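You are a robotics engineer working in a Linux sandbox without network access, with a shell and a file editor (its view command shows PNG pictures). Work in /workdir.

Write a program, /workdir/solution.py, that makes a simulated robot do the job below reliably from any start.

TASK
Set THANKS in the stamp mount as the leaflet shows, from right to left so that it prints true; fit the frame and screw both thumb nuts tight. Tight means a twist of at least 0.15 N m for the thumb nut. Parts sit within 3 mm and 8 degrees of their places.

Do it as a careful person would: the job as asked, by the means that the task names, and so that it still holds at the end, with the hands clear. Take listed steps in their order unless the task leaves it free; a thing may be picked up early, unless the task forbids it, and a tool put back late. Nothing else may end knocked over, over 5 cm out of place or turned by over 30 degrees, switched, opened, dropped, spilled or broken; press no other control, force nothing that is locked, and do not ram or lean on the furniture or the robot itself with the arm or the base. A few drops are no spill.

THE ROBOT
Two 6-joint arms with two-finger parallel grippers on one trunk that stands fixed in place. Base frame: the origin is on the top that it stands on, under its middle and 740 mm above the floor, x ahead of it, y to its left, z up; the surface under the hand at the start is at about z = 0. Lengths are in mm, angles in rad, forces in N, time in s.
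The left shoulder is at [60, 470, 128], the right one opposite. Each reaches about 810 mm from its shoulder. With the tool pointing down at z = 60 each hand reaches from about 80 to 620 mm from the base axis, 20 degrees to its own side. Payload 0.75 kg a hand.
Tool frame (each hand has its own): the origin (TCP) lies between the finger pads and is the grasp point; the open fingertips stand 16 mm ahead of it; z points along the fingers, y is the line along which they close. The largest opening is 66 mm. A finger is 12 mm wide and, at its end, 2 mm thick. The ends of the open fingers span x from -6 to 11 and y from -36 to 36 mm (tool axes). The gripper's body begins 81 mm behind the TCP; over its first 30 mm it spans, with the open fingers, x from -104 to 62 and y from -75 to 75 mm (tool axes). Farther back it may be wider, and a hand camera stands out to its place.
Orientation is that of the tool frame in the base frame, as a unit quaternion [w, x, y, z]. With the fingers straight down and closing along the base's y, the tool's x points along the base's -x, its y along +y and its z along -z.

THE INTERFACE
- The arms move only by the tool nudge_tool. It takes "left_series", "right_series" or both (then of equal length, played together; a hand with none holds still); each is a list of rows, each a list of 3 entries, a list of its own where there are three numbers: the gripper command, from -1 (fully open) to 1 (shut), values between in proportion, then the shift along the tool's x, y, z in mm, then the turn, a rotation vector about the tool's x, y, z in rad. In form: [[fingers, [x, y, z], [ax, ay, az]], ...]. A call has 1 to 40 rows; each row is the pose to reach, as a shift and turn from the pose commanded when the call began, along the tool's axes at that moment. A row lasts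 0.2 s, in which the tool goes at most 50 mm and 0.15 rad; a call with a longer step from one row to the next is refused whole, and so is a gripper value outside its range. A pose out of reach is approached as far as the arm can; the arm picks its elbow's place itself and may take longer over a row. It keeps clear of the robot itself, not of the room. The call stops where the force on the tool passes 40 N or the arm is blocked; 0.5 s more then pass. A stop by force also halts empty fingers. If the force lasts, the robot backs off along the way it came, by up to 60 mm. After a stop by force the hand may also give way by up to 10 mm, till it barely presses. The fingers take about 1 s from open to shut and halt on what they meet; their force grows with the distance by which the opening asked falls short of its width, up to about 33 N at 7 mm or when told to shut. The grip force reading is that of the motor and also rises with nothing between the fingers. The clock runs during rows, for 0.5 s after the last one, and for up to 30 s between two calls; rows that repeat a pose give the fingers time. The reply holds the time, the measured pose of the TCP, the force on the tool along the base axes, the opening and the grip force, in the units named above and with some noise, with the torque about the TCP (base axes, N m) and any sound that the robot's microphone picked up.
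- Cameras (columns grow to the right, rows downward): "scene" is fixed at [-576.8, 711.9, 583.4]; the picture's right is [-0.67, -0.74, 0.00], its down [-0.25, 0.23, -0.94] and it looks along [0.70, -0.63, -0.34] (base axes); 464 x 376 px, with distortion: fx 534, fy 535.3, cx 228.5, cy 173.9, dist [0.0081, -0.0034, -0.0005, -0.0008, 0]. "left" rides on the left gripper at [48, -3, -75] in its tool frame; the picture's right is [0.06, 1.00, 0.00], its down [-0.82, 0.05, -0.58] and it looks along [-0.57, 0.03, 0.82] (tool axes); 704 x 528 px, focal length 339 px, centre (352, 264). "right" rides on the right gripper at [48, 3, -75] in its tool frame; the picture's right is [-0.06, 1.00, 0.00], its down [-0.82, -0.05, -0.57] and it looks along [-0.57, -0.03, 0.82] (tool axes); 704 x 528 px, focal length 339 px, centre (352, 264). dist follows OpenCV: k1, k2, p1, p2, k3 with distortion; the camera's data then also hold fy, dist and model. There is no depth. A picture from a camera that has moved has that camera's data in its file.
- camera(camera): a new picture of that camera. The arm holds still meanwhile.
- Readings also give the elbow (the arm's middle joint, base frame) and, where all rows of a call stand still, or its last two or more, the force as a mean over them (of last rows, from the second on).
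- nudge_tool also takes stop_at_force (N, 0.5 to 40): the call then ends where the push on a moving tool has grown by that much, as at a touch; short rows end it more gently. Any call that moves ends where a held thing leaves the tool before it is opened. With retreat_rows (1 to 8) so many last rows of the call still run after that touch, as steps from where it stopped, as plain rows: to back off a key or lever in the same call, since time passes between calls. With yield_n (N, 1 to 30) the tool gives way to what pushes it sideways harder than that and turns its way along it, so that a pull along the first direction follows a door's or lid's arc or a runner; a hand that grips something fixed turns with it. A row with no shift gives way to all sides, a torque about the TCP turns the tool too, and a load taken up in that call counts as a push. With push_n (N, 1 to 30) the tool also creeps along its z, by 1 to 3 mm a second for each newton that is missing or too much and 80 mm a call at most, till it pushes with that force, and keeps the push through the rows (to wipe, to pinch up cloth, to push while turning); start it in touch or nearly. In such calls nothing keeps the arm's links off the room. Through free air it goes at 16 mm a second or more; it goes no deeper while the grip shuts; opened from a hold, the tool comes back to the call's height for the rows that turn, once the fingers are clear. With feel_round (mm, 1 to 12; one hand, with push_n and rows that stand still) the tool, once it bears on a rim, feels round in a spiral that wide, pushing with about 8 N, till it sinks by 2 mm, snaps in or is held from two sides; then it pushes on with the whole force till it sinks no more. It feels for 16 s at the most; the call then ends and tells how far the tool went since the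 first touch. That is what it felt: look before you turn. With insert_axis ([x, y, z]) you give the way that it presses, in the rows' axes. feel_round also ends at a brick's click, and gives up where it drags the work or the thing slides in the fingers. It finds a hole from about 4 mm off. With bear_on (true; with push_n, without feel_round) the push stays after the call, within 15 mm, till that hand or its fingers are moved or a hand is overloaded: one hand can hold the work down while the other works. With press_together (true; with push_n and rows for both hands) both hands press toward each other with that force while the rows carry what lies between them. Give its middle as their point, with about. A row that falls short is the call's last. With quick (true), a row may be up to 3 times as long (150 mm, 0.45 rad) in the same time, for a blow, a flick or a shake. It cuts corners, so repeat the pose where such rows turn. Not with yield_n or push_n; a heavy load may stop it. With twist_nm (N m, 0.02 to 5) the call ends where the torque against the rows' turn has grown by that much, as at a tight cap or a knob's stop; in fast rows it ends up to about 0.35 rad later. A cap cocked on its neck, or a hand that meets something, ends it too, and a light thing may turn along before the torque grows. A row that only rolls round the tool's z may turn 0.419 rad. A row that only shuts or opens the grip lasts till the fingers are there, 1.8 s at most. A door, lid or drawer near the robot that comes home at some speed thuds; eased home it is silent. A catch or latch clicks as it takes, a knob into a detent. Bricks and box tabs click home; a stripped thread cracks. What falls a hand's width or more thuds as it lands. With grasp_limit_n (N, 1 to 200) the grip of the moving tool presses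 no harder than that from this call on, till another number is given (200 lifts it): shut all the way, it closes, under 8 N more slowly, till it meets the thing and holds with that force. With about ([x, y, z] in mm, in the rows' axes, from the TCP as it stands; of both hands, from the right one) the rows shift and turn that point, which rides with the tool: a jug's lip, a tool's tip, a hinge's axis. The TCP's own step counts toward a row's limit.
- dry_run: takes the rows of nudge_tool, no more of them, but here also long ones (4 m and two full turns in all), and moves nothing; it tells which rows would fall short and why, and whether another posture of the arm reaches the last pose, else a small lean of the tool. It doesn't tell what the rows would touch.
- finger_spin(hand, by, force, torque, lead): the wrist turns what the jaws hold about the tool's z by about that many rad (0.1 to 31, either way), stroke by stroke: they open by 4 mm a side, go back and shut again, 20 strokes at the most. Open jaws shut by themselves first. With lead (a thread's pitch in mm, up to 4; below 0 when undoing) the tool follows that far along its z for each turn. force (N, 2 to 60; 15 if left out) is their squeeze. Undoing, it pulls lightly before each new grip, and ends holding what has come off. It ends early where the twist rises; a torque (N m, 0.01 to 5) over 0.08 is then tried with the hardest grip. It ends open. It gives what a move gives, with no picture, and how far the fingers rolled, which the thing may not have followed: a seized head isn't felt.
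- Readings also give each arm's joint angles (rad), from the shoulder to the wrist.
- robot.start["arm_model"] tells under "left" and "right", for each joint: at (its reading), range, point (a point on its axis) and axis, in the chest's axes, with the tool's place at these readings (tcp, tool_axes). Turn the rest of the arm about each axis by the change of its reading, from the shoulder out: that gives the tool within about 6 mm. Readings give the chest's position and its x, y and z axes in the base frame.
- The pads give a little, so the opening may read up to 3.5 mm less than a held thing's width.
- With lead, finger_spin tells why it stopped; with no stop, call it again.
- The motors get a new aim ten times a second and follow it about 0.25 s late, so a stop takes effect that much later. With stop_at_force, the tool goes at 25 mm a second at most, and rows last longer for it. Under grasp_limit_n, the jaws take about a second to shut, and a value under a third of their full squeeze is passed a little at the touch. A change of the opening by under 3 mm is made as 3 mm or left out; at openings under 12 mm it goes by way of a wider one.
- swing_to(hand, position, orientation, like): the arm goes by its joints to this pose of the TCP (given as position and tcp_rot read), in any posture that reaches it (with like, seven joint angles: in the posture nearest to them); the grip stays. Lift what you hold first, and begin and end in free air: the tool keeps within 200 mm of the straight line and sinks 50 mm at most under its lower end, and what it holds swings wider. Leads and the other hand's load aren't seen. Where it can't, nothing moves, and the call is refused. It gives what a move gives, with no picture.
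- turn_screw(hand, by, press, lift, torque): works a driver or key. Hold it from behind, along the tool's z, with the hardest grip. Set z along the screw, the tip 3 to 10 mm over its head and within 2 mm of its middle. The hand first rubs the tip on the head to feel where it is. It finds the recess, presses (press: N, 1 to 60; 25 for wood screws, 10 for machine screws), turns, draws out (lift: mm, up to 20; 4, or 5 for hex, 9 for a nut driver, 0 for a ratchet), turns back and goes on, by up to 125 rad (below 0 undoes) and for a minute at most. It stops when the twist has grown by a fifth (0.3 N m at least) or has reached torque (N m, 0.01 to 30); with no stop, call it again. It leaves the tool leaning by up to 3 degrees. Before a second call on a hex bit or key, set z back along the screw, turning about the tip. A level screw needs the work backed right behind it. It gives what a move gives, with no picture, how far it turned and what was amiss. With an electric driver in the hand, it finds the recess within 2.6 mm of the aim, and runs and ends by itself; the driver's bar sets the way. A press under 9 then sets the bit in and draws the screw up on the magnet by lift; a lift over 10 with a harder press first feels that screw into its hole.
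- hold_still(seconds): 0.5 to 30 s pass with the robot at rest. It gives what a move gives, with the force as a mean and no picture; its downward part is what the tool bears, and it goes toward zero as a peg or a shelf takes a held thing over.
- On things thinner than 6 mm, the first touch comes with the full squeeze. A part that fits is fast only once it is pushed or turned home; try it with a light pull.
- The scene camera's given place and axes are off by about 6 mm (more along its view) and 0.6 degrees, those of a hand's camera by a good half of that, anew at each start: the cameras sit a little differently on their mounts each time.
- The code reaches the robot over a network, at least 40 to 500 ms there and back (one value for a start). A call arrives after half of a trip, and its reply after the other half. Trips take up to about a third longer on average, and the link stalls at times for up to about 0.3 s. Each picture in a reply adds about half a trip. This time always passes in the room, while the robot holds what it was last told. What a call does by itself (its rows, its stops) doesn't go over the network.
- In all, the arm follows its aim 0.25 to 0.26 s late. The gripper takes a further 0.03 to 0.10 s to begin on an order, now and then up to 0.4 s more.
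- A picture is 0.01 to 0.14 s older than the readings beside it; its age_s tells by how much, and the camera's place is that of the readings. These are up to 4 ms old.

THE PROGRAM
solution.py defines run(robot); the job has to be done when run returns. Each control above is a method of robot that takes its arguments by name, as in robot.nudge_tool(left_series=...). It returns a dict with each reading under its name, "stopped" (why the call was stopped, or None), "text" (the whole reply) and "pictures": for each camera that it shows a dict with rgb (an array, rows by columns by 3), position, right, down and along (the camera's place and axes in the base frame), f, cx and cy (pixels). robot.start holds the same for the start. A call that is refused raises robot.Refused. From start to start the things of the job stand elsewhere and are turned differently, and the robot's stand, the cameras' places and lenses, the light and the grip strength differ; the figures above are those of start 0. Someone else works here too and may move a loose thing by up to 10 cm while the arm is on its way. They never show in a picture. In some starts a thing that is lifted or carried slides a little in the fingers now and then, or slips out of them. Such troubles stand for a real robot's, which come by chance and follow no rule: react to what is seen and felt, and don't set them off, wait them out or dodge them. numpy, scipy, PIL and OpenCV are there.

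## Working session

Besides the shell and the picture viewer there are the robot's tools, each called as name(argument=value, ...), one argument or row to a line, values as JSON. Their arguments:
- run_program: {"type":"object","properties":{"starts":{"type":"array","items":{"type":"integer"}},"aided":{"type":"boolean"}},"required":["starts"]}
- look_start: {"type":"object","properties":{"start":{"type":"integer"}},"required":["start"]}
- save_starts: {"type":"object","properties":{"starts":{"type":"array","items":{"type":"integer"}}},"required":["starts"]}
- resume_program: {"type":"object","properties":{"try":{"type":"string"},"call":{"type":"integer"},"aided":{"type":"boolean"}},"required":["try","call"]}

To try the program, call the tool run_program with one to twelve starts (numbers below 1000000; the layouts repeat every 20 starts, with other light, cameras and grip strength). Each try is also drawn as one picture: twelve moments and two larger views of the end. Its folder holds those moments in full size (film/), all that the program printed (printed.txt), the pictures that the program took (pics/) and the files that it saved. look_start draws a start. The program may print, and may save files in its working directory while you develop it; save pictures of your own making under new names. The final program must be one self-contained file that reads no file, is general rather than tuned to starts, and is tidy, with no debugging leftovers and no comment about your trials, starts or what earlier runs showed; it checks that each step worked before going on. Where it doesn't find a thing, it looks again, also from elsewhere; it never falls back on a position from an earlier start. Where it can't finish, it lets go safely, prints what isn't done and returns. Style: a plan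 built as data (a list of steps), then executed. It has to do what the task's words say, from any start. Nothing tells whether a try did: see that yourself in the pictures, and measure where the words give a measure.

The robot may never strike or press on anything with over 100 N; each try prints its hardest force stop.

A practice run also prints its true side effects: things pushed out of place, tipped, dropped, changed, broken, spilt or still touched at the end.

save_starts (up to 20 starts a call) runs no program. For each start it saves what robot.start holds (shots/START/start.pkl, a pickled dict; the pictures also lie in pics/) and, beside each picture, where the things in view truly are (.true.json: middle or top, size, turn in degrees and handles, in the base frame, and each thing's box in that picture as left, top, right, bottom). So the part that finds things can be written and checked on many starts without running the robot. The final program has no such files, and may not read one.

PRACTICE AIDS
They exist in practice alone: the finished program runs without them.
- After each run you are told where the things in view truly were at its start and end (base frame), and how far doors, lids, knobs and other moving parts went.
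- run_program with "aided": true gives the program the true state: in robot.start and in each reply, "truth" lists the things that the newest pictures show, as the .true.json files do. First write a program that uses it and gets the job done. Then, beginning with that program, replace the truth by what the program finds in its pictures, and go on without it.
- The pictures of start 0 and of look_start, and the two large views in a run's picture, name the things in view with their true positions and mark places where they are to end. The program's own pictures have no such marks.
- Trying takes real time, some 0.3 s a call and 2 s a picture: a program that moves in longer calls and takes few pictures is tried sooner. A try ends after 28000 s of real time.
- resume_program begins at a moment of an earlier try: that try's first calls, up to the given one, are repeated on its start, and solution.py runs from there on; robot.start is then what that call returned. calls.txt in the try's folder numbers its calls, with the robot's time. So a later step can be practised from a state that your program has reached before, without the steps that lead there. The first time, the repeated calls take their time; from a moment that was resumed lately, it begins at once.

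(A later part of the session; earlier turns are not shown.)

```bash
cd /workdir; wc -l src/*.py dev/*.py; ls runs
```

```text
    72 src/a_geom.py
   144 src/b_shapes.py
   149 src/c_sight.py
   203 src/d_hand.py
    82 src/e_find.py
   122 src/f_calibrate.py
   118 src/g_bench.py
   132 src/h_plan.py
   165 src/i_carry.py
   141 src/j_fit.py
     7 src/z_run.py
    13 dev/an3.py
    22 dev/ba0.py
    52 dev/ba1.py
    34 dev/ba2.py
    19 dev/ba3.py
    25 dev/ba4.py
    31 dev/base.py
    71 dev/base2.py
    14 dev/build.py
    45 dev/dims.py
     5 dev/ed.py
    41 dev/edge.py
    53 dev/fing.py
    45 dev/fing2.py
    18 dev/hid.py
    16 dev/hid2.py
    20 dev/joints.py
     8 dev/joints2.py
    26 dev/joints3.py
    24 dev/joints4.py
    16 dev/joints5.py
    21 dev/kin.py
    10 dev/layouts.py
    14 dev/letters0.py
    70 dev/letters1.py
    39 dev/lib.py
    17 dev/mont.py
    10 dev/pic.py
    13 dev/prof.py
    80 dev/shapefit.py
    12 dev/t_col.py
    11 dev/t_mount.py
    29 dev/t_plan.py
    16 dev/t_sight.py
    11 dev/t_sm.py
     5 dev/t_stock.py
     7 dev/t_v2.py
     7 dev/t_views.py
    56 dev/trace.py
    12 dev/tri.py
    20 dev/x_dry.py
    19 dev/x_fric.py
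     9 dev/x_spin.py
    22 dev/x_survey.py
  2443 total
002_start0
003_start0
004_start18
005_start18
006_start3
007_start3
008_start12
008_start7
009_start1
009_start2
009_start4
009_start5
010_start8
011_start8
012_start0
012_start1
012_start8
013_start0
014_start0
015_start0
016_start0
017_start0
```

```bash
cd /workdir; cat src/a_geom.py src/b_shapes.py src/c_sight.py
```

```text
import itertools

import cv2
import numpy as np
from scipy.optimize import linear_sum_assignment
from scipy.spatial.transform import Rotation


# ---------------------------------------------------------------- geometry (mm, rad, 4 x 4 poses)

def spin(vector):
    return cv2.Rodrigues(np.asarray(vector, float))[0]


def turn_between(a, b):
    """The rotation vector that takes the axes of pose a to those of pose b."""
    return Rotation.from_matrix(b[:3, :3] @ a[:3, :3].T).as_rotvec()


def pose(position=(0, 0, 0), axes=np.eye(3)):
    result = np.eye(4)
    result[:3, :3], result[:3, 3] = axes, position
    return result


def upright(position, yaw):
    return pose(position, spin((0, 0, yaw)))


def yaw_of(place):
    return np.arctan2(place[1, 0] - place[0, 1], place[0, 0] + place[1, 1])


def tilt_of(place):
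    return np.arccos(np.clip(place[2, 2], -1, 1))


def moved(place, shift=(0, 0, 0), turn=(0, 0, 0)):
    """The pose shifted and turned about its own origin, along the outer axes."""
    return pose(place[:3, 3] + shift, spin(turn) @ place[:3, :3])


def raised(place, height):
    return moved(place, (0, 0, height))


def difference(a, b):
    """How pose b lies in the axes of pose a, as shift and rotation vector."""
    step = inverse(a) @ b
    return np.r_[step[:3, 3], turn_between(np.eye(4), step)]


def carry(place, points):
    return np.asarray(points, float) @ place[:3, :3].T + place[:3, 3]


def unit(vectors):
    return vectors / np.maximum(np.linalg.norm(vectors, axis=-1, keepdims=True), 1e-9)


def grid(*axes):
    return np.array(list(itertools.product(*axes)), float)


def around(reach, step):
    return np.arange(-int(reach / step), int(reach / step) + 1) * step


inverse, norm = np.linalg.inv, np.linalg.norm
DOWN = np.diag([-1.0, 1.0, -1.0])
UP = np.array([0.0, 0.0, 1.0])
STILL = np.eye(4)


# ---------------------------------------------------------------- the things, as edges that a camera can see

def line(a, b, step, side=(0, 0, 0)):
    """Points along an edge, with its direction and the side from which it shows (zero: any)."""
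    a, b = np.array(a, float), np.array(b, float)
    count = max(1, int(norm(b - a) / step))
    points = a + np.arange(1, count + 1)[:, None] / (count + 1) * (b - a)
    return points, np.tile(unit(b - a), (count, 1)), np.tile(np.array(side, float), (count, 1))


def loop(corners, z, step, shows=0):
    """A level, anticlockwise outline; with shows 1 only its near walls count, with -1 only its far ones."""
    return [line((*a, z), (*b, z), step, shows * np.array([b[1] - a[1], a[0] - b[0], 0]))
            for a, b in zip(corners, np.roll(corners, -1, axis=0))]


def oblong(x, y):
    return np.array([(-x, -y), (x, -y), (x, y), (-x, y)])


def ring(radius, count, middle=(0, 0)):
    angles = np.arange(count) * 2 * np.pi / count
    return middle + radius / np.cos(np.pi / count) * np.stack([np.cos(angles), np.sin(angles)], axis=1)


def posts(corners, low, high, step):
    return [line((*corner, low), (*corner, high), step) for corner in corners]


def box(x, y, low, high):
    return (-x, -y, low), (x, y, high)


class Shape:
    """Edges in a thing's own axes, and the solid boxes that hide some of them, each with its pose."""

    def __init__(self, edges, solids=(), poses=None):
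        self.points, self.tangents, self.sides = (np.vstack(part) for part in zip(*edges))
        self.solids = np.array(solids, float).reshape(-1, 2, 3)
        self.poses = np.tile(STILL, (len(self.solids), 1, 1)) if poses is None else poses

    def shown(self, eye):
        return ((self.sides * (eye - self.points)).sum(1) >= 0) & ~self.hides(self.points, eye, -0.1)

    def hides(self, points, eye, margin):
        local = (np.vstack([eye, points]) - self.poses[:, None, :3, 3]) @ self.poses[:, :3, :3]
        points, rays = local[:, 1:], local[:, :1] - local[:, 1:] + 1e-6
        a = (self.solids[:, :1] - margin - points) / rays
        b = (self.solids[:, 1:] + margin - points) / rays
        enter, leave = np.minimum(a, b).max(2), np.maximum(a, b).min(2)
        return ((enter < leave) & (leave > 0) & (enter < 1)).any(0)


def joined(parts):
    """One shape made of several, each with its place."""
    edges = [(carry(place, shape.points), shape.tangents @ place[:3, :3].T, shape.sides @ place[:3, :3].T)
             for shape, place in parts]
    return Shape(edges, np.vstack([shape.solids for shape, _ in parts]),
                 np.vstack([place @ shape.poses for shape, place in parts]))


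# Outlines of the raised letters as seen from above, in tenths of a mm; a letter's top points along its block's y.
LETTERS = {name: [np.reshape(part, (-1, 2)) / 10 for part in parts] for name, parts in {
    "T": [[-73, 39, -24, 39, -24, -80, 24, -80, 24, 39, 73, 39, 73, 80, -73, 80]],
    "H": [[-73, -80, -26, -80, -26, -20, 26, -20, 26, -80, 73, -80, 73, 80, 26, 80, 26, 22, -26, 22, -26, 80, -73, 80]],
    "A": [[-73, -80, -29, -80, -22, -58, 22, -58, 29, -80, 73, -80, 25, 80, -25, 80], [0, 33, 14, -21, -14, -21]],
    "N": [[-73, -80, -32, -80, 29, -4, 29, -80, 73, -80, 73, 80, 32, 80, -29, 4, -29, 80, -73, 80]],
    "K": [[-24, 13, -73, -80, -22, -80, 7, -24, 29, -43, 29, -80, 73, -80, 73, 80, 29, 80, 29, 13, -19, 80, -73, 80]],
    "S": [[40, 73, 5, 80, -22, 78, -50, 68, -64, 52, -69, 29, -27, 27, -14, 41, 6, 44, 20, 36, 6, 25, -44, 12,
           -66, -3, -73, -27, -66, -53, -48, -72, -15, -80, 20, -79, 48, -71, 66, -53, 73, -26, 29, -23, 17, -38,
           -6, -43, -23, -33, -10, -23, 38, -11, 61, 3, 70, 25, 64, 54]],
    "O": [[-22, 79, -50, 66, -67, 41, -73, 0, -67, -41, -50, -66, -22, -79, 22, -79, 50, -66, 67, -41, 73, 0,
           67, 41, 50, 66, 22, 79], [0, 43, 16, 38, 27, 20, 27, -20, 16, -38, 0, -43, -16, -38, -27, -20, -27, 20, -16, 38]],
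    "U": [[-73, 80, -73, -25, -61, -58, -38, -74, 0, -81, 38, -74, 61, -58, 73, -25, 73, 80, 26, 80, 26, -22,
           17, -36, 0, -42, -17, -36, -26, -22, -26, 80]],
}.items()}
LETTER_TOP = 28.4
BLOCK_WIDTH = 19.0
MOUNT_TOP, RECESS_FLOOR, RECESS_END = 25.2, 17.7, 57.9
STUD_Y, STUD_TOP = 92.0, 40.1
FRAME_THICKNESS, FRAME_SEAT, REST_HEIGHT, NUT_HEIGHT = 4.0, 25.7, 12.0, 11.0
NUT_SEAT = FRAME_SEAT + FRAME_THICKNESS


def block_shape(outlines, with_wood):
    foot, body, edges = oblong(9.5, 15), oblong(9.5, 11), []
    for outline in outlines:
        edges += loop(outline, LETTER_TOP, 1.3, -1) + loop(outline, 26, 1.3, 1)
    if with_wood:
        edges += loop(foot, 1.6, 2) + loop(foot, 8, 2)[::2] + loop(body, 23.8, 2.5) + loop(oblong(8.5, 9.7), 26, 2.5)
        edges += posts(foot, 1.6, 8, 2) + posts(body, 8, 23.8, 2)
        edges += [line((*a, 8), (*b, 8), 1.5) for a, b in zip(foot, body)]
    return Shape(edges, [box(9.5, 15, 1.6, 8), box(9.5, 11, 1.6, 23.8), box(8.5, 9.7, 1.6, 26)])


def walls(outer, inner, low, high):
    """The four solid boxes round an oblong opening."""
    (x, y), (u, v) = outer, inner
    return [((-x, -y, low), (-u, y, high)), ((u, -y, low), (x, y, high)),
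            ((-x, -y, low), (x, -v, high)), ((-x, v, low), (x, y, high))]


def mount_shape(with_plate):
    edges = loop(oblong(25, 108), MOUNT_TOP, 3) + loop(oblong(15.5, RECESS_END), MOUNT_TOP, 2.5)
    for y in (-STUD_Y, STUD_Y):
        edges += loop(ring(2.45, 12, (0, y)), STUD_TOP, 9)
    solids = [box(40, 133, 0, 9.4), box(25, 108, 0, RECESS_FLOOR), *walls((25, 108), (15.5, RECESS_END), 0, MOUNT_TOP)]
    if with_plate:
        edges += loop(oblong(40, 133), 9.4, 4) + loop(oblong(40, 133), 0, 6)
        for screw in oblong(25, 121):
            edges += loop(ring(3.6, 8, screw), 10.4, 9)
    return Shape(edges, solids)


def frame_shape():
    top = FRAME_THICKNESS
    edges = loop(oblong(21, 106), top, 3) + loop(oblong(11.8, 58.2), top, 3) + loop(oblong(21, 106), 0, 6, 1)
    for y in (-STUD_Y, STUD_Y):
        edges += loop(ring(3.4, 12, (0, y)), top, 9)
    return Shape(edges, walls((21, 106), (11.8, 58.2), 0, top - 0.3))


def nut_shape():
    edges = loop(ring(12.2, 48), NUT_HEIGHT, 9) + loop(ring(3.25, 20), NUT_HEIGHT, 9) + loop(ring(12.8, 48), 0, 9, 1)
    turns = np.array([upright((0, 0, 0), yaw) for yaw in np.arange(6) * np.pi / 6])
    return Shape(edges, [box(11.8, 3.2, 0, NUT_HEIGHT)] * 6, turns)


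def finger_shape(opening):
    """The straight edges of both fingers' silhouettes, in the tool's axes."""
    edges = [((-2.0, 0, 14.7), (-23.0, 5.9, -42.4)), ((-0.9, -0.15, 15.87), (7.2, -0.05, 16.24)),
             ((8.6, 2.6, 14.7), (16.0, 19.4, -23.1))]
    return Shape([line(*(np.add(ends, (0, opening / 2, 0)) * (1, side, 1)), step)
                  for side in (-1, 1) for ends, step in zip(edges, (1.7, 0.8, 1.4))])


FINGER_HULLS = [[(-1.5, 0, 16), (8.3, 0, 16.3), (8.4, 2.4, 15.5), (17.5, 22.7, -30.5), (17.5, 4.9, -30.5),
                 (-27, 7, -53), (-27, 45, -53)],
                [(26, 16, -39), (26, 70, -39), (-10, 16, -60), (-10, 70, -60)]]
SHAPES = {name: block_shape(outlines, True) for name, outlines in LETTERS.items()}
SHAPES.update(frame=frame_shape(), nut=nut_shape(), mount=mount_shape(True), body=mount_shape(False))
FITTED_SHAPES = {**SHAPES, **{name: block_shape(outlines, False) for name, outlines in LETTERS.items()}}


# ---------------------------------------------------------------- fitting shapes to pictures

def solve(residuals, start, rounds, robust=0, scale=1.0):
    """Gauss-Newton steps; the first robust residuals lose weight beyond scale. Gives the solution and its information."""
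    x = np.array(start, float)
    for _ in range(rounds):
        r = residuals(x)
        jacobian = np.stack([(residuals(x + 1e-5 * e) - r) / 1e-5 for e in np.eye(len(x))], axis=1)
        weights = np.r_[1 / (1 + (r[:robust] / scale) ** 2), np.ones(len(r) - robust)]
        information = jacobian.T @ (weights[:, None] * jacobian)
        x -= np.linalg.solve(information, jacobian.T @ (weights * r))
    return x, information


def sample(image, pixels):
    pixels = pixels.astype(np.float32)
    return cv2.remap(image, pixels[..., 0], pixels[..., 1], cv2.INTER_CUBIC, borderMode=cv2.BORDER_REPLICATE)


def edge_field(image, blur):
    """The thin edges of a picture, each as the cosine and sine of twice its normal's angle, spread by blur."""
    gx, gy = (cv2.Sobel(image, cv2.CV_32F, *order) for order in ((1, 0), (0, 1)))
    strongest = (gx ** 2 + gy ** 2).argmax(2)[..., None]
    light = cv2.GaussianBlur(image.mean(2), (0, 0), 2) + 20
    gx, gy = (np.take_along_axis(g, strongest, 2)[..., 0] / light for g in (gx, gy))
    edges = cv2.Canny((gx * 1000).astype(np.int16), (gy * 1000).astype(np.int16), 120, 240, L2gradient=True) > 0
    angle = 2 * np.arctan2(gy, gx)
    return cv2.GaussianBlur(np.dstack([np.cos(angle), np.sin(angle)]) * edges[..., None], (0, 0), blur) * blur * 2.5


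class Fit:
    """Where a shape was found, and how many of its edge points in sight lie on edges of the picture."""

    def __init__(self, place, hits, in_sight, information):
        self.place, self.hits, self.share, self.information = place, hits, hits / max(in_sight, 1), information

    def sound(self, share=0.6, hits=30):
        return self.share >= share and self.hits >= hits


class View:
    """One picture of a hand's camera, and the joints with which it was taken."""

    def __init__(self, hand, picture, joints, opening):
        self.hand, self.joints, self.opening = hand, joints, opening
        self.image = cv2.GaussianBlur(picture["rgb"].astype(np.float32) * hand.white, (0, 0), 0.7)
        self.focal, self.centre = picture["f"], np.array([picture["cx"], picture["cy"]]) - 0.5
        self.covers = []
        self.update()

    def update(self):
        """Takes over the hand's newest calibration."""
        self.tool = self.hand.true_pose(self.joints)
        self.camera = self.tool @ self.hand.eye
        fingers = np.zeros(self.image.shape[:2], np.uint8)
        for side, hull in itertools.product((-1, 1), FINGER_HULLS):
            corners = self.project(carry(self.tool, np.add(hull, (0, self.opening / 2, 0)) * (1, side, 1)))
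            cv2.fillConvexPoly(fingers, cv2.convexHull(corners.round().astype(np.int32)), 1)
        self.free = cv2.dilate(fingers, np.ones((7, 7), np.uint8)) == 0
        self.free[:3] = self.free[-3:] = self.free[:, :3] = self.free[:, -3:] = False

    def project(self, points):
        local = (points - self.camera[:3, 3]) @ self.camera[:3, :3]
        return self.focal * local[..., :2] / np.maximum(local[..., 2:], 1) + self.centre

    def ground(self, pixel, z):
        ray = self.camera[:3, :3] @ np.r_[(pixel - self.centre) / self.focal, 1]
        return self.camera[:3, 3] + ray * (z - self.camera[2, 3]) / min(ray[2], -1e-3)

    def index(self, pixels):
        limit = np.array(self.free.shape[::-1]) - 1
        whole = np.clip(pixels.round(), 0, limit).astype(int)
        return whole[..., 1], whole[..., 0]

    def sees(self, points):
        return self.free[self.index(self.project(points))]

    def shown_size(self, shape, place):
        """How much of the shape is in sight, and how near."""
        return self.sees(carry(place, shape.points)).mean() ** 2 / norm(place[:3, 3] - self.camera[:3, 3])

    def outline(self, shape, place):
        """The shape's points that face the camera and that no other thing hides, with their pixels and normals."""
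        eye = self.camera[:3, 3]
        shown = shape.shown(carry(inverse(place), eye))
        for cover, where in self.covers:
            if cover is not shape:
                shown &= ~cover.hides(carry(inverse(where) @ place, shape.points), carry(inverse(where), eye), 0.8)
        points = shape.points[shown]
        pixels = self.project(carry(place, points))
        along = unit(self.project(carry(place, points + 0.1 * shape.tangents[shown])) - pixels)
        return points, pixels, along[:, ::-1] * (1, -1)

    def nearest_edges(self, pixels, normals, reach):
        """How far along each normal the best edge lies, and whether there is one."""
        steps = np.arange(-reach - 1, reach + 1.01, 0.5)
        across = pixels[:, None] + steps[:, None] * normals[:, None]
        along = (normals[:, ::-1] * (1, -1))[:, None]
        profile = sum(sample(self.image, across + k * along) for k in (-1.5, 0, 1.5)) / 3
        slope = norm(profile[:, 2:] - profile[:, :-2], axis=2) / (profile.mean((1, 2))[:, None] + 20)
        before, here, after = slope[:, :-2], slope[:, 1:-1], slope[:, 2:]
        steps = steps[2:-2]
        merit = here * (here >= np.maximum(before, after)) * (here > 0.03) * np.exp(-(steps / reach) ** 2)
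        best = np.arange(len(pixels)), merit.argmax(1)
        bend = np.minimum(before[best] - 2 * here[best] + after[best], -1e-9)
        return steps[best[1]] + 0.25 * (before[best] - after[best]) / bend, merit[best] > 0

    def refine(self, shape, guess, slack, reaches=(5, 3, 2), axes=np.eye(3), masked=True):
        """Draws the shape onto the nearest edges. slack: how far off the guess may be, in shift and turn along axes."""
        def placed(x):
            return moved(guess, axes @ x[:3], axes @ x[3:])

        x = np.zeros(6)
        for reach in reaches:
            points, pixels, normals = self.outline(shape, placed(x))
            inside = self.free[self.index(pixels)] if masked else (abs(pixels - self.centre) < self.centre - 3).all(1)
            if inside.sum() < 12:
                return Fit(guess, 0, 0, None)
            offsets, found = self.nearest_edges(pixels[inside], normals[inside], reach)
            points, pixels, normals = (part[inside][found] for part in (points, pixels, normals))
            targets = pixels + offsets[found, None] * normals

            def misses(x):
                return ((self.project(carry(placed(x), points)) - targets) * normals).sum(1)

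            noise = 0.3 * reach
            x, information = solve(lambda x: np.r_[misses(x) / noise, x / slack], x, 2, len(points), 0.7)
        return Fit(placed(x), int((abs(misses(x)) < 0.7).sum()), int(inside.sum()), information)

    def search(self, shape, guess, offsets, blur, slack, axes=np.eye(3), masked=True):
        """Tries the guess shifted and turned by each row of offsets, and refines the most promising ones."""
        points, _, normals = self.outline(shape, guess)
        if len(points) < 12:
            return Fit(guess, 0, 0, None)
        points, normals = (part[::len(points) // 150 + 1] for part in (points, normals))
        field = edge_field(self.image, blur) * (self.free[..., None] if masked else 1)
        wanted = np.stack([normals[:, 0] ** 2 - normals[:, 1] ** 2, 2 * normals.prod(1)], axis=1)
        shifts, turns = offsets[:, :3] @ axes.T, offsets[:, 3:] @ axes.T
        arms = points @ guess[:3, :3].T
        scores = []
        for rows in np.array_split(np.arange(len(offsets)), len(offsets) // 2000 + 1):
            turned = arms @ Rotation.from_rotvec(turns[rows]).as_matrix().transpose(0, 2, 1)
            pixels = self.project(turned + guess[:3, 3] + shifts[rows, None])
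            scores.append((field[self.index(pixels)] * wanted).sum((1, 2)))
        starts = [moved(guess, shifts[k], turns[k]) for k in np.argsort(-np.concatenate(scores))[:6]]
        fits = [self.refine(shape, start, slack, (2 * blur + 1, blur + 1, 2, 2), axes, masked) for start in starts]
        return max(fits, key=lambda fit: fit.hits)
```

```bash
cd /workdir; cat src/d_hand.py src/e_find.py
```

```text
# ---------------------------------------------------------------- the hands

JOINTS = [0, 1, 3, 4, 5, 6]
WIDEST = 66.0
ROW_TIME = 0.2
STRAIGHTEST = 0.52
RAIL = grid((-30, 30), (-75, 0, 75), [-95])
# How far a joint's command has to lead it, for the arm's weight and for friction: a fixed part, and a part that grows
# with each mm that the elbow stands out from the shoulder.
SAG = np.array([[0, -13.5, -5.2, 0, -1.3, 0], [0, -0.059, 0, 0, 0, 0]]) / 1000
FRICTION = np.array([[3, 13.3, 7.8, 3, 3.9, 4], [0, 0.031, 0, 0, 0, 0]]) / 1000


class Hand:
    """One arm with its gripper and camera. Poses are true ones: the readings, corrected by the calibration."""

    def __init__(self, robot, name):
        self.robot, self.name = robot, name
        start = robot.start
        model = start["arm_model"][name]
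        chest = pose(start["chest position"], np.transpose(start["chest axes"]))
        self.zero, self.limits = np.array(model["at"])[JOINTS], np.array(model["range"])[JOINTS]
        self.pivots = carry(chest, model["point"])[JOINTS]
        self.axes = unit(np.array(model["axis"])[JOINTS] @ chest[:3, :3].T)
        self.rest = chest @ pose(model["tcp"], Rotation.from_matrix(np.transpose(model["tool_axes"])).as_matrix())
        self.wrist = carry(inverse(self.rest), self.pivots[4]) * UP
        self.span = norm(carry(self.forward(np.array([0, 0, STRAIGHTEST, 0, 0, 0])), self.wrist) - self.pivots[1])
        self.offsets = np.zeros(6)
        self.read(start)
        self.aim = self.forward(self.joints)
        self.given_eye = inverse(self.aim) @ self.camera_pose(start["pictures"][name])
        self.eye, self.white = self.given_eye, np.ones(3, np.float32)
        self.grip, self.aim_known, self.last_goal = -1.0, False, None

    @staticmethod
    def camera_pose(picture):
        axes = np.transpose([picture["right"], picture["down"], picture["along"]])
        return pose(picture["position"], Rotation.from_matrix(axes).as_matrix())

    def read(self, reply):
        w, x, y, z = reply[self.name + "_tcp_rot"]
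        reading = pose(reply[self.name + "_position"], Rotation.from_quat([x, y, z, w]).as_matrix())
        self.joints = self.backward(reading, np.array(reply[self.name + "_joint angles"])[JOINTS])
        self.opening, self.twist = reply[self.name + "_width"], reply[self.name + "_moment"][2]

    def chain(self, joints):
        """The tool's pose, and each joint's axis and a point on it."""
        place, axes, pivots = np.eye(4), [], []
        for axis, pivot, angle in zip(self.axes, self.pivots, joints - self.zero):
            axes.append(place[:3, :3] @ axis)
            pivots.append(carry(place, pivot))
            turn = spin(axis * angle)
            place = place @ pose(pivot - turn @ pivot, turn)
        return place @ self.rest, np.array(axes), np.array(pivots)

    def forward(self, joints):
        return self.chain(joints)[0]

    def backward(self, goal, joints):
        joints = joints.copy()
        for _ in range(40):
            place, axes, pivots = self.chain(joints)
            jacobian = np.vstack([np.cross(axes, place[:3, 3] - pivots).T, axes.T * 200])
            error = np.r_[goal[:3, 3] - place[:3, 3], turn_between(place, goal) * 200]
            if norm(error) < 0.005:
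                break
            step = np.linalg.solve(jacobian.T @ jacobian + 4 * np.eye(6), jacobian.T @ error)
            joints += step / max(1, abs(step).max() / 0.4)
        return joints

    def true_pose(self, joints):
        return self.forward(joints + self.offsets)

    @property
    def tool(self):
        return self.true_pose(self.joints)

    def joints_for(self, goal):
        """The readings with which the tool truly stands at goal."""
        place = self.forward(self.zero)
        seed = self.zero.copy()
        bearing = [np.arctan2(*(p[:2, 3] - self.pivots[0, :2])[::-1]) for p in (place, goal)]
        seed[0] += (bearing[1] - bearing[0]) * self.axes[0, 2]
        roll = turn_between(self.forward(seed), goal) @ self.chain(seed)[1][5]
        seed[5] += roll
        joints = self.backward(goal, seed) - self.offsets
        joints[5] = (joints[5] + np.pi) % (2 * np.pi) - np.pi
        return joints

    def may_reach(self, goal):
        """Whether goal is neither too far from the shoulder, nor so near that the gripper would meet it."""
        nearest = norm(carry(goal, RAIL)[:, :2] - self.pivots[0, :2], axis=1).min()
        return nearest > 128 and norm(carry(goal, self.wrist) - self.pivots[1]) < self.span

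    def reaches(self, goal):
        if not self.may_reach(goal):
            return False
        joints = self.joints_for(goal)
        inside = (joints > self.limits[:, 0] + 0.08).all() and (joints < self.limits[:, 1] - 0.08).all()
        return inside and norm(self.true_pose(joints) - goal) < 0.1

    def look(self):
        picture = self.robot.camera(camera=self.name)["pictures"][self.name]
        self.joints = self.backward(self.camera_pose(picture) @ inverse(self.given_eye), self.joints)
        return View(self, picture, self.joints, self.opening)

    def play(self, steps, **options):
        """Plays shifts and turns from the commanded pose in one call. Tells whether it got through them."""
        series = [[self.grip, step[:3].tolist(), step[3:].tolist()] for step in steps]
        reply = self.robot.nudge_tool(**{self.name + "_series": series}, **options)
        self.read(reply)
        self.aim = self.aim @ pose(steps[-1][:3], spin(steps[-1][3:]))
        if reply["stopped"] or "short by" in reply["text"]:
            self.aim, self.aim_known = self.forward(self.joints), False
            return False
        return True

    def send(self, commands):
        """Plays commanded poses, one a row, with more rows between them where a step would be too long."""
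        rows, last = [], self.aim
        for command in commands:
            shift, turn = command[:3, 3] - last[:3, 3], turn_between(last, command)
            parts = int(max(norm(shift) / 47, norm(turn) / 0.142)) + 1
            rows += [moved(last, shift * k / parts, turn * k / parts) for k in range(1, parts + 1)]
            last = command
        return all(self.play([difference(self.aim, row) for row in rows[k:k + 20]]) for k in range(0, len(rows), 20))

    def roll(self, angle, step, about=0.0, press=0.0, **options):
        """Turns the tool clockwise round a line along its z that lies about mm along its x, and pushes it on by press."""
        turns = np.linspace(0, angle, int(abs(angle) / step) + 2)[1:]
        return self.play([np.array([about * (1 - np.cos(turn)), -about * np.sin(turn), press, 0, 0, turn])
                          for turn in turns], **options)

    def path(self, start, goal, speed):
        """Joint targets, one a row, that take the tool straight to goal and ease in and out."""
        begin, end = self.true_pose(start), self.joints_for(goal)
        way = goal[:3, 3] - begin[:3, 3]
        swing = abs((end - start)[5] - (end - start)[0]) + tilt_of(inverse(begin) @ goal)
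        need = max(norm(way) / (speed * ROW_TIME), swing / 0.135)
        count = int(need + min(3, 1 + 2 * need))
        pace = np.minimum(np.minimum(np.arange(count) + 1, np.arange(count, 0, -1)), 3)
        for share in np.cumsum(pace) / pace.sum():
            between = start + self.offsets + share * (end - start)
            yield self.backward(pose(begin[:3, 3] + share * way, self.forward(between)[:3, :3]), between) - self.offsets

    def command_for(self, joints, senses):
        """The pose to command so that the joints come to these readings, each turning in its sense (0: at rest)."""
        place, _, pivots = self.chain(joints)
        load = np.array([1, (pivots[2] - pivots[1])[:2] @ unit((place[:3, 3] - pivots[0])[:2])])
        return self.forward(joints + load @ SAG + senses * (load @ FRICTION))

    def move(self, *goals, speed=200.0, opening=None, pressing=False):
        """Goes through the goals, leading each joint by its friction; pressing, it goes on from its last goal."""
        if opening is not None:
            self.grip = 1 - 2 * opening / WIDEST
        target, senses = self.last_goal if pressing else (self.joints, np.zeros(6))
        farthest, commands = target, []
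        for goal in goals:
            for target in self.path(target, goal, speed):
                step = target - farthest
                senses = np.where(abs(step) > 0.0012, np.sign(step), senses)
                farthest = np.where(step * senses > 0, target, farthest)
                commands.append(self.command_for(target, senses))
        self.last_goal = target, senses
        return self.send(commands + commands[-1:])

    def settle(self, goal, within=(1.2, 1.2, 1.5), tries=5, **options):
        """Moves to goal, and corrects until the tool is that near to it along each of its axes."""
        shift = np.zeros(3)
        for attempt in range(tries):
            self.move(moved(goal, shift), **options)
            error = difference(goal, self.tool)
            if (abs(error[:3]) < within).all() and norm(error[3:]) < 0.015:
                return True
            shift += np.clip(goal[:3, 3] - self.tool[:3, 3], -3, 3) / (attempt + 2.5)
        note('settle off', dd(error))  #dev
        return False

    def swing(self, goal):
        """Goes to goal through free air, by a call that leaves no doubt about the commanded pose."""
        joints = self.joints_for(goal)
        self.aim = self.command_for(joints, 0)
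        x, y, z, w = Rotation.from_matrix(self.aim[:3, :3]).as_quat().tolist()
        self.read(self.robot.swing_to(hand=self.name, position=self.aim[:3, 3].tolist(), orientation=[w, x, y, z],
                                      like=np.insert(joints, 2, 0).tolist()))
        self.aim_known = True

    def rise(self, height, **options):
        """Goes straight up to that height, unless the tool is higher."""
        if self.tool[2, 3] < height - 5:
            self.move(raised(self.tool, height - self.tool[2, 3]), **options)
        if not self.aim_known:
            self.swing(self.tool)

    def set_jaws(self, opening):
        self.grip = 1 - 2 * opening / WIDEST
        self.play([np.zeros(6)])

    def relax(self):
        """Commands the pose at which the tool stands, so that it neither pushes nor creeps."""
        self.send([self.command_for(self.joints, 0)])


# ---------------------------------------------------------------- finding the things

def tints(image):
    """How far each pixel leans to red (above 0) or brass (below 0), and how warm its colour is."""
    red, green, blue = image.transpose(2, 0, 1)
    light = image.mean(2) + 8
    return ((red + blue) / 2 - green) / light, (red - blue) / light


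def normalised(patches):
    flat = patches.reshape(*patches.shape[:-2], -1)
    return unit(flat - flat.mean(-1, keepdims=True))


def letter_patterns():
    """Each letter at each of LETTER_YAWS, half a mm a pixel, drawn about its centre of area; and those centres."""
    patterns, centres = [], []
    for outlines in LETTERS.values():
        areas = [cv2.moments(outline.astype(np.float32)) for outline in outlines]
        signs = [1] + [-1] * (len(areas) - 1)
        total = [sum(sign * area[key] for sign, area in zip(signs, areas)) for key in ("m10", "m01", "m00")]
        centres.append(np.array([total[0], total[1], 0]) / total[2])
        for yaw in LETTER_YAWS:
            drawing = np.zeros((196, 196), np.float32)
            turned = [(outline - centres[-1][:2]) @ spin((0, 0, yaw))[:2, :2].T for outline in outlines]
            cv2.fillPoly(drawing, [(outline[:, ::-1] * 8 + 97.5).round().astype(np.int32) for outline in turned], 1)
            patterns.append(cv2.resize(cv2.GaussianBlur(drawing, (0, 0), 5), (49, 49), interpolation=cv2.INTER_AREA))
    return normalised(np.array(patterns)), dict(zip(LETTERS, centres))


LETTER_YAWS = np.arange(72) * 2 * np.pi / 72
PATTERNS, INK_CENTRES = letter_patterns()


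def patch(view, image, middle, reach, step):
    """The picture as it lies on a level plane round a point; rows run along x and columns along y."""
    steps = around(reach, step)
    points = middle + grid(steps, steps, [0]).reshape(len(steps), len(steps), 3)
    return sample(image, view.project(points)), view.sees(points)


def blobs(view, mask, z, smallest, largest):
    """The middles, taken at height z, of the mask's patches whose area in mm² lies in that range."""
    _, _, stats, middles = cv2.connectedComponentsWithStats((mask & view.free).astype(np.uint8))
    for pixels, middle in zip(stats[1:, cv2.CC_STAT_AREA], middles[1:]):
        if pixels >= 25:
            point, a, b = (view.ground(middle + step, z) for step in ((0, 0), (1, 0), (0, 1)))
            if smallest < pixels * norm(np.cross(a - point, b - point)) < largest and norm(point - view.camera[:3, 3]) < 480:
                yield point


class Sighting:
    """A loose thing seen in one picture: for each kind that it may be, how well that fits and how it would lie."""

    def __init__(self, view, point, scores, places):
        self.view, self.point, self.scores, self.places = view, point, scores, places
        self.kind = max(scores, key=scores.get)


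def sightings(view):
    lean, warmth = tints(view.image)
    found = []
    for point in blobs(view, lean > 0.22, LETTER_TOP - 0.7, 70, 380):
        wide, seen = patch(view, np.clip(lean, 0, 0.6) * view.image.mean(2) ** 0.5, point, 13.5, 0.5)
        if seen[8:-8, 8:-8].all():
            shifted = np.lib.stride_tricks.sliding_window_view(wide, (49, 49))
            match = (normalised(shifted).reshape(49, -1) @ PATTERNS.T).reshape(7, 7, len(LETTERS), -1)
            scores, places = {}, {}
            for k, letter in enumerate(LETTERS):
                i, j, turn = np.unravel_index(match[:, :, k].argmax(), (7, 7, len(LETTER_YAWS)))
                scores[letter] = match[i, j, k, turn]
                ink = upright((point[0] + (i - 3) / 2, point[1] + (j - 3) / 2, 0), LETTER_YAWS[turn])
                places[letter] = ink @ pose(-INK_CENTRES[letter])
            found.append(Sighting(view, point, scores, places))
    brass = (lean < -0.13) & (warmth > 0.75)
    for point in blobs(view, cv2.morphologyEx(brass.astype(np.uint8), cv2.MORPH_CLOSE, np.ones((5, 5))) > 0, 6.5, 400, 1100):
        if patch(view, lean, point, 10, 5)[1].all():
            fit = view.refine(SHAPES["nut"], pose((point[0], point[1], 0)), (4, 4, 0.5, 0.005, 0.005, 0.001))
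            found.append(Sighting(view, point, {"nut": fit.share}, {"nut": fit.place}))
    return found
```

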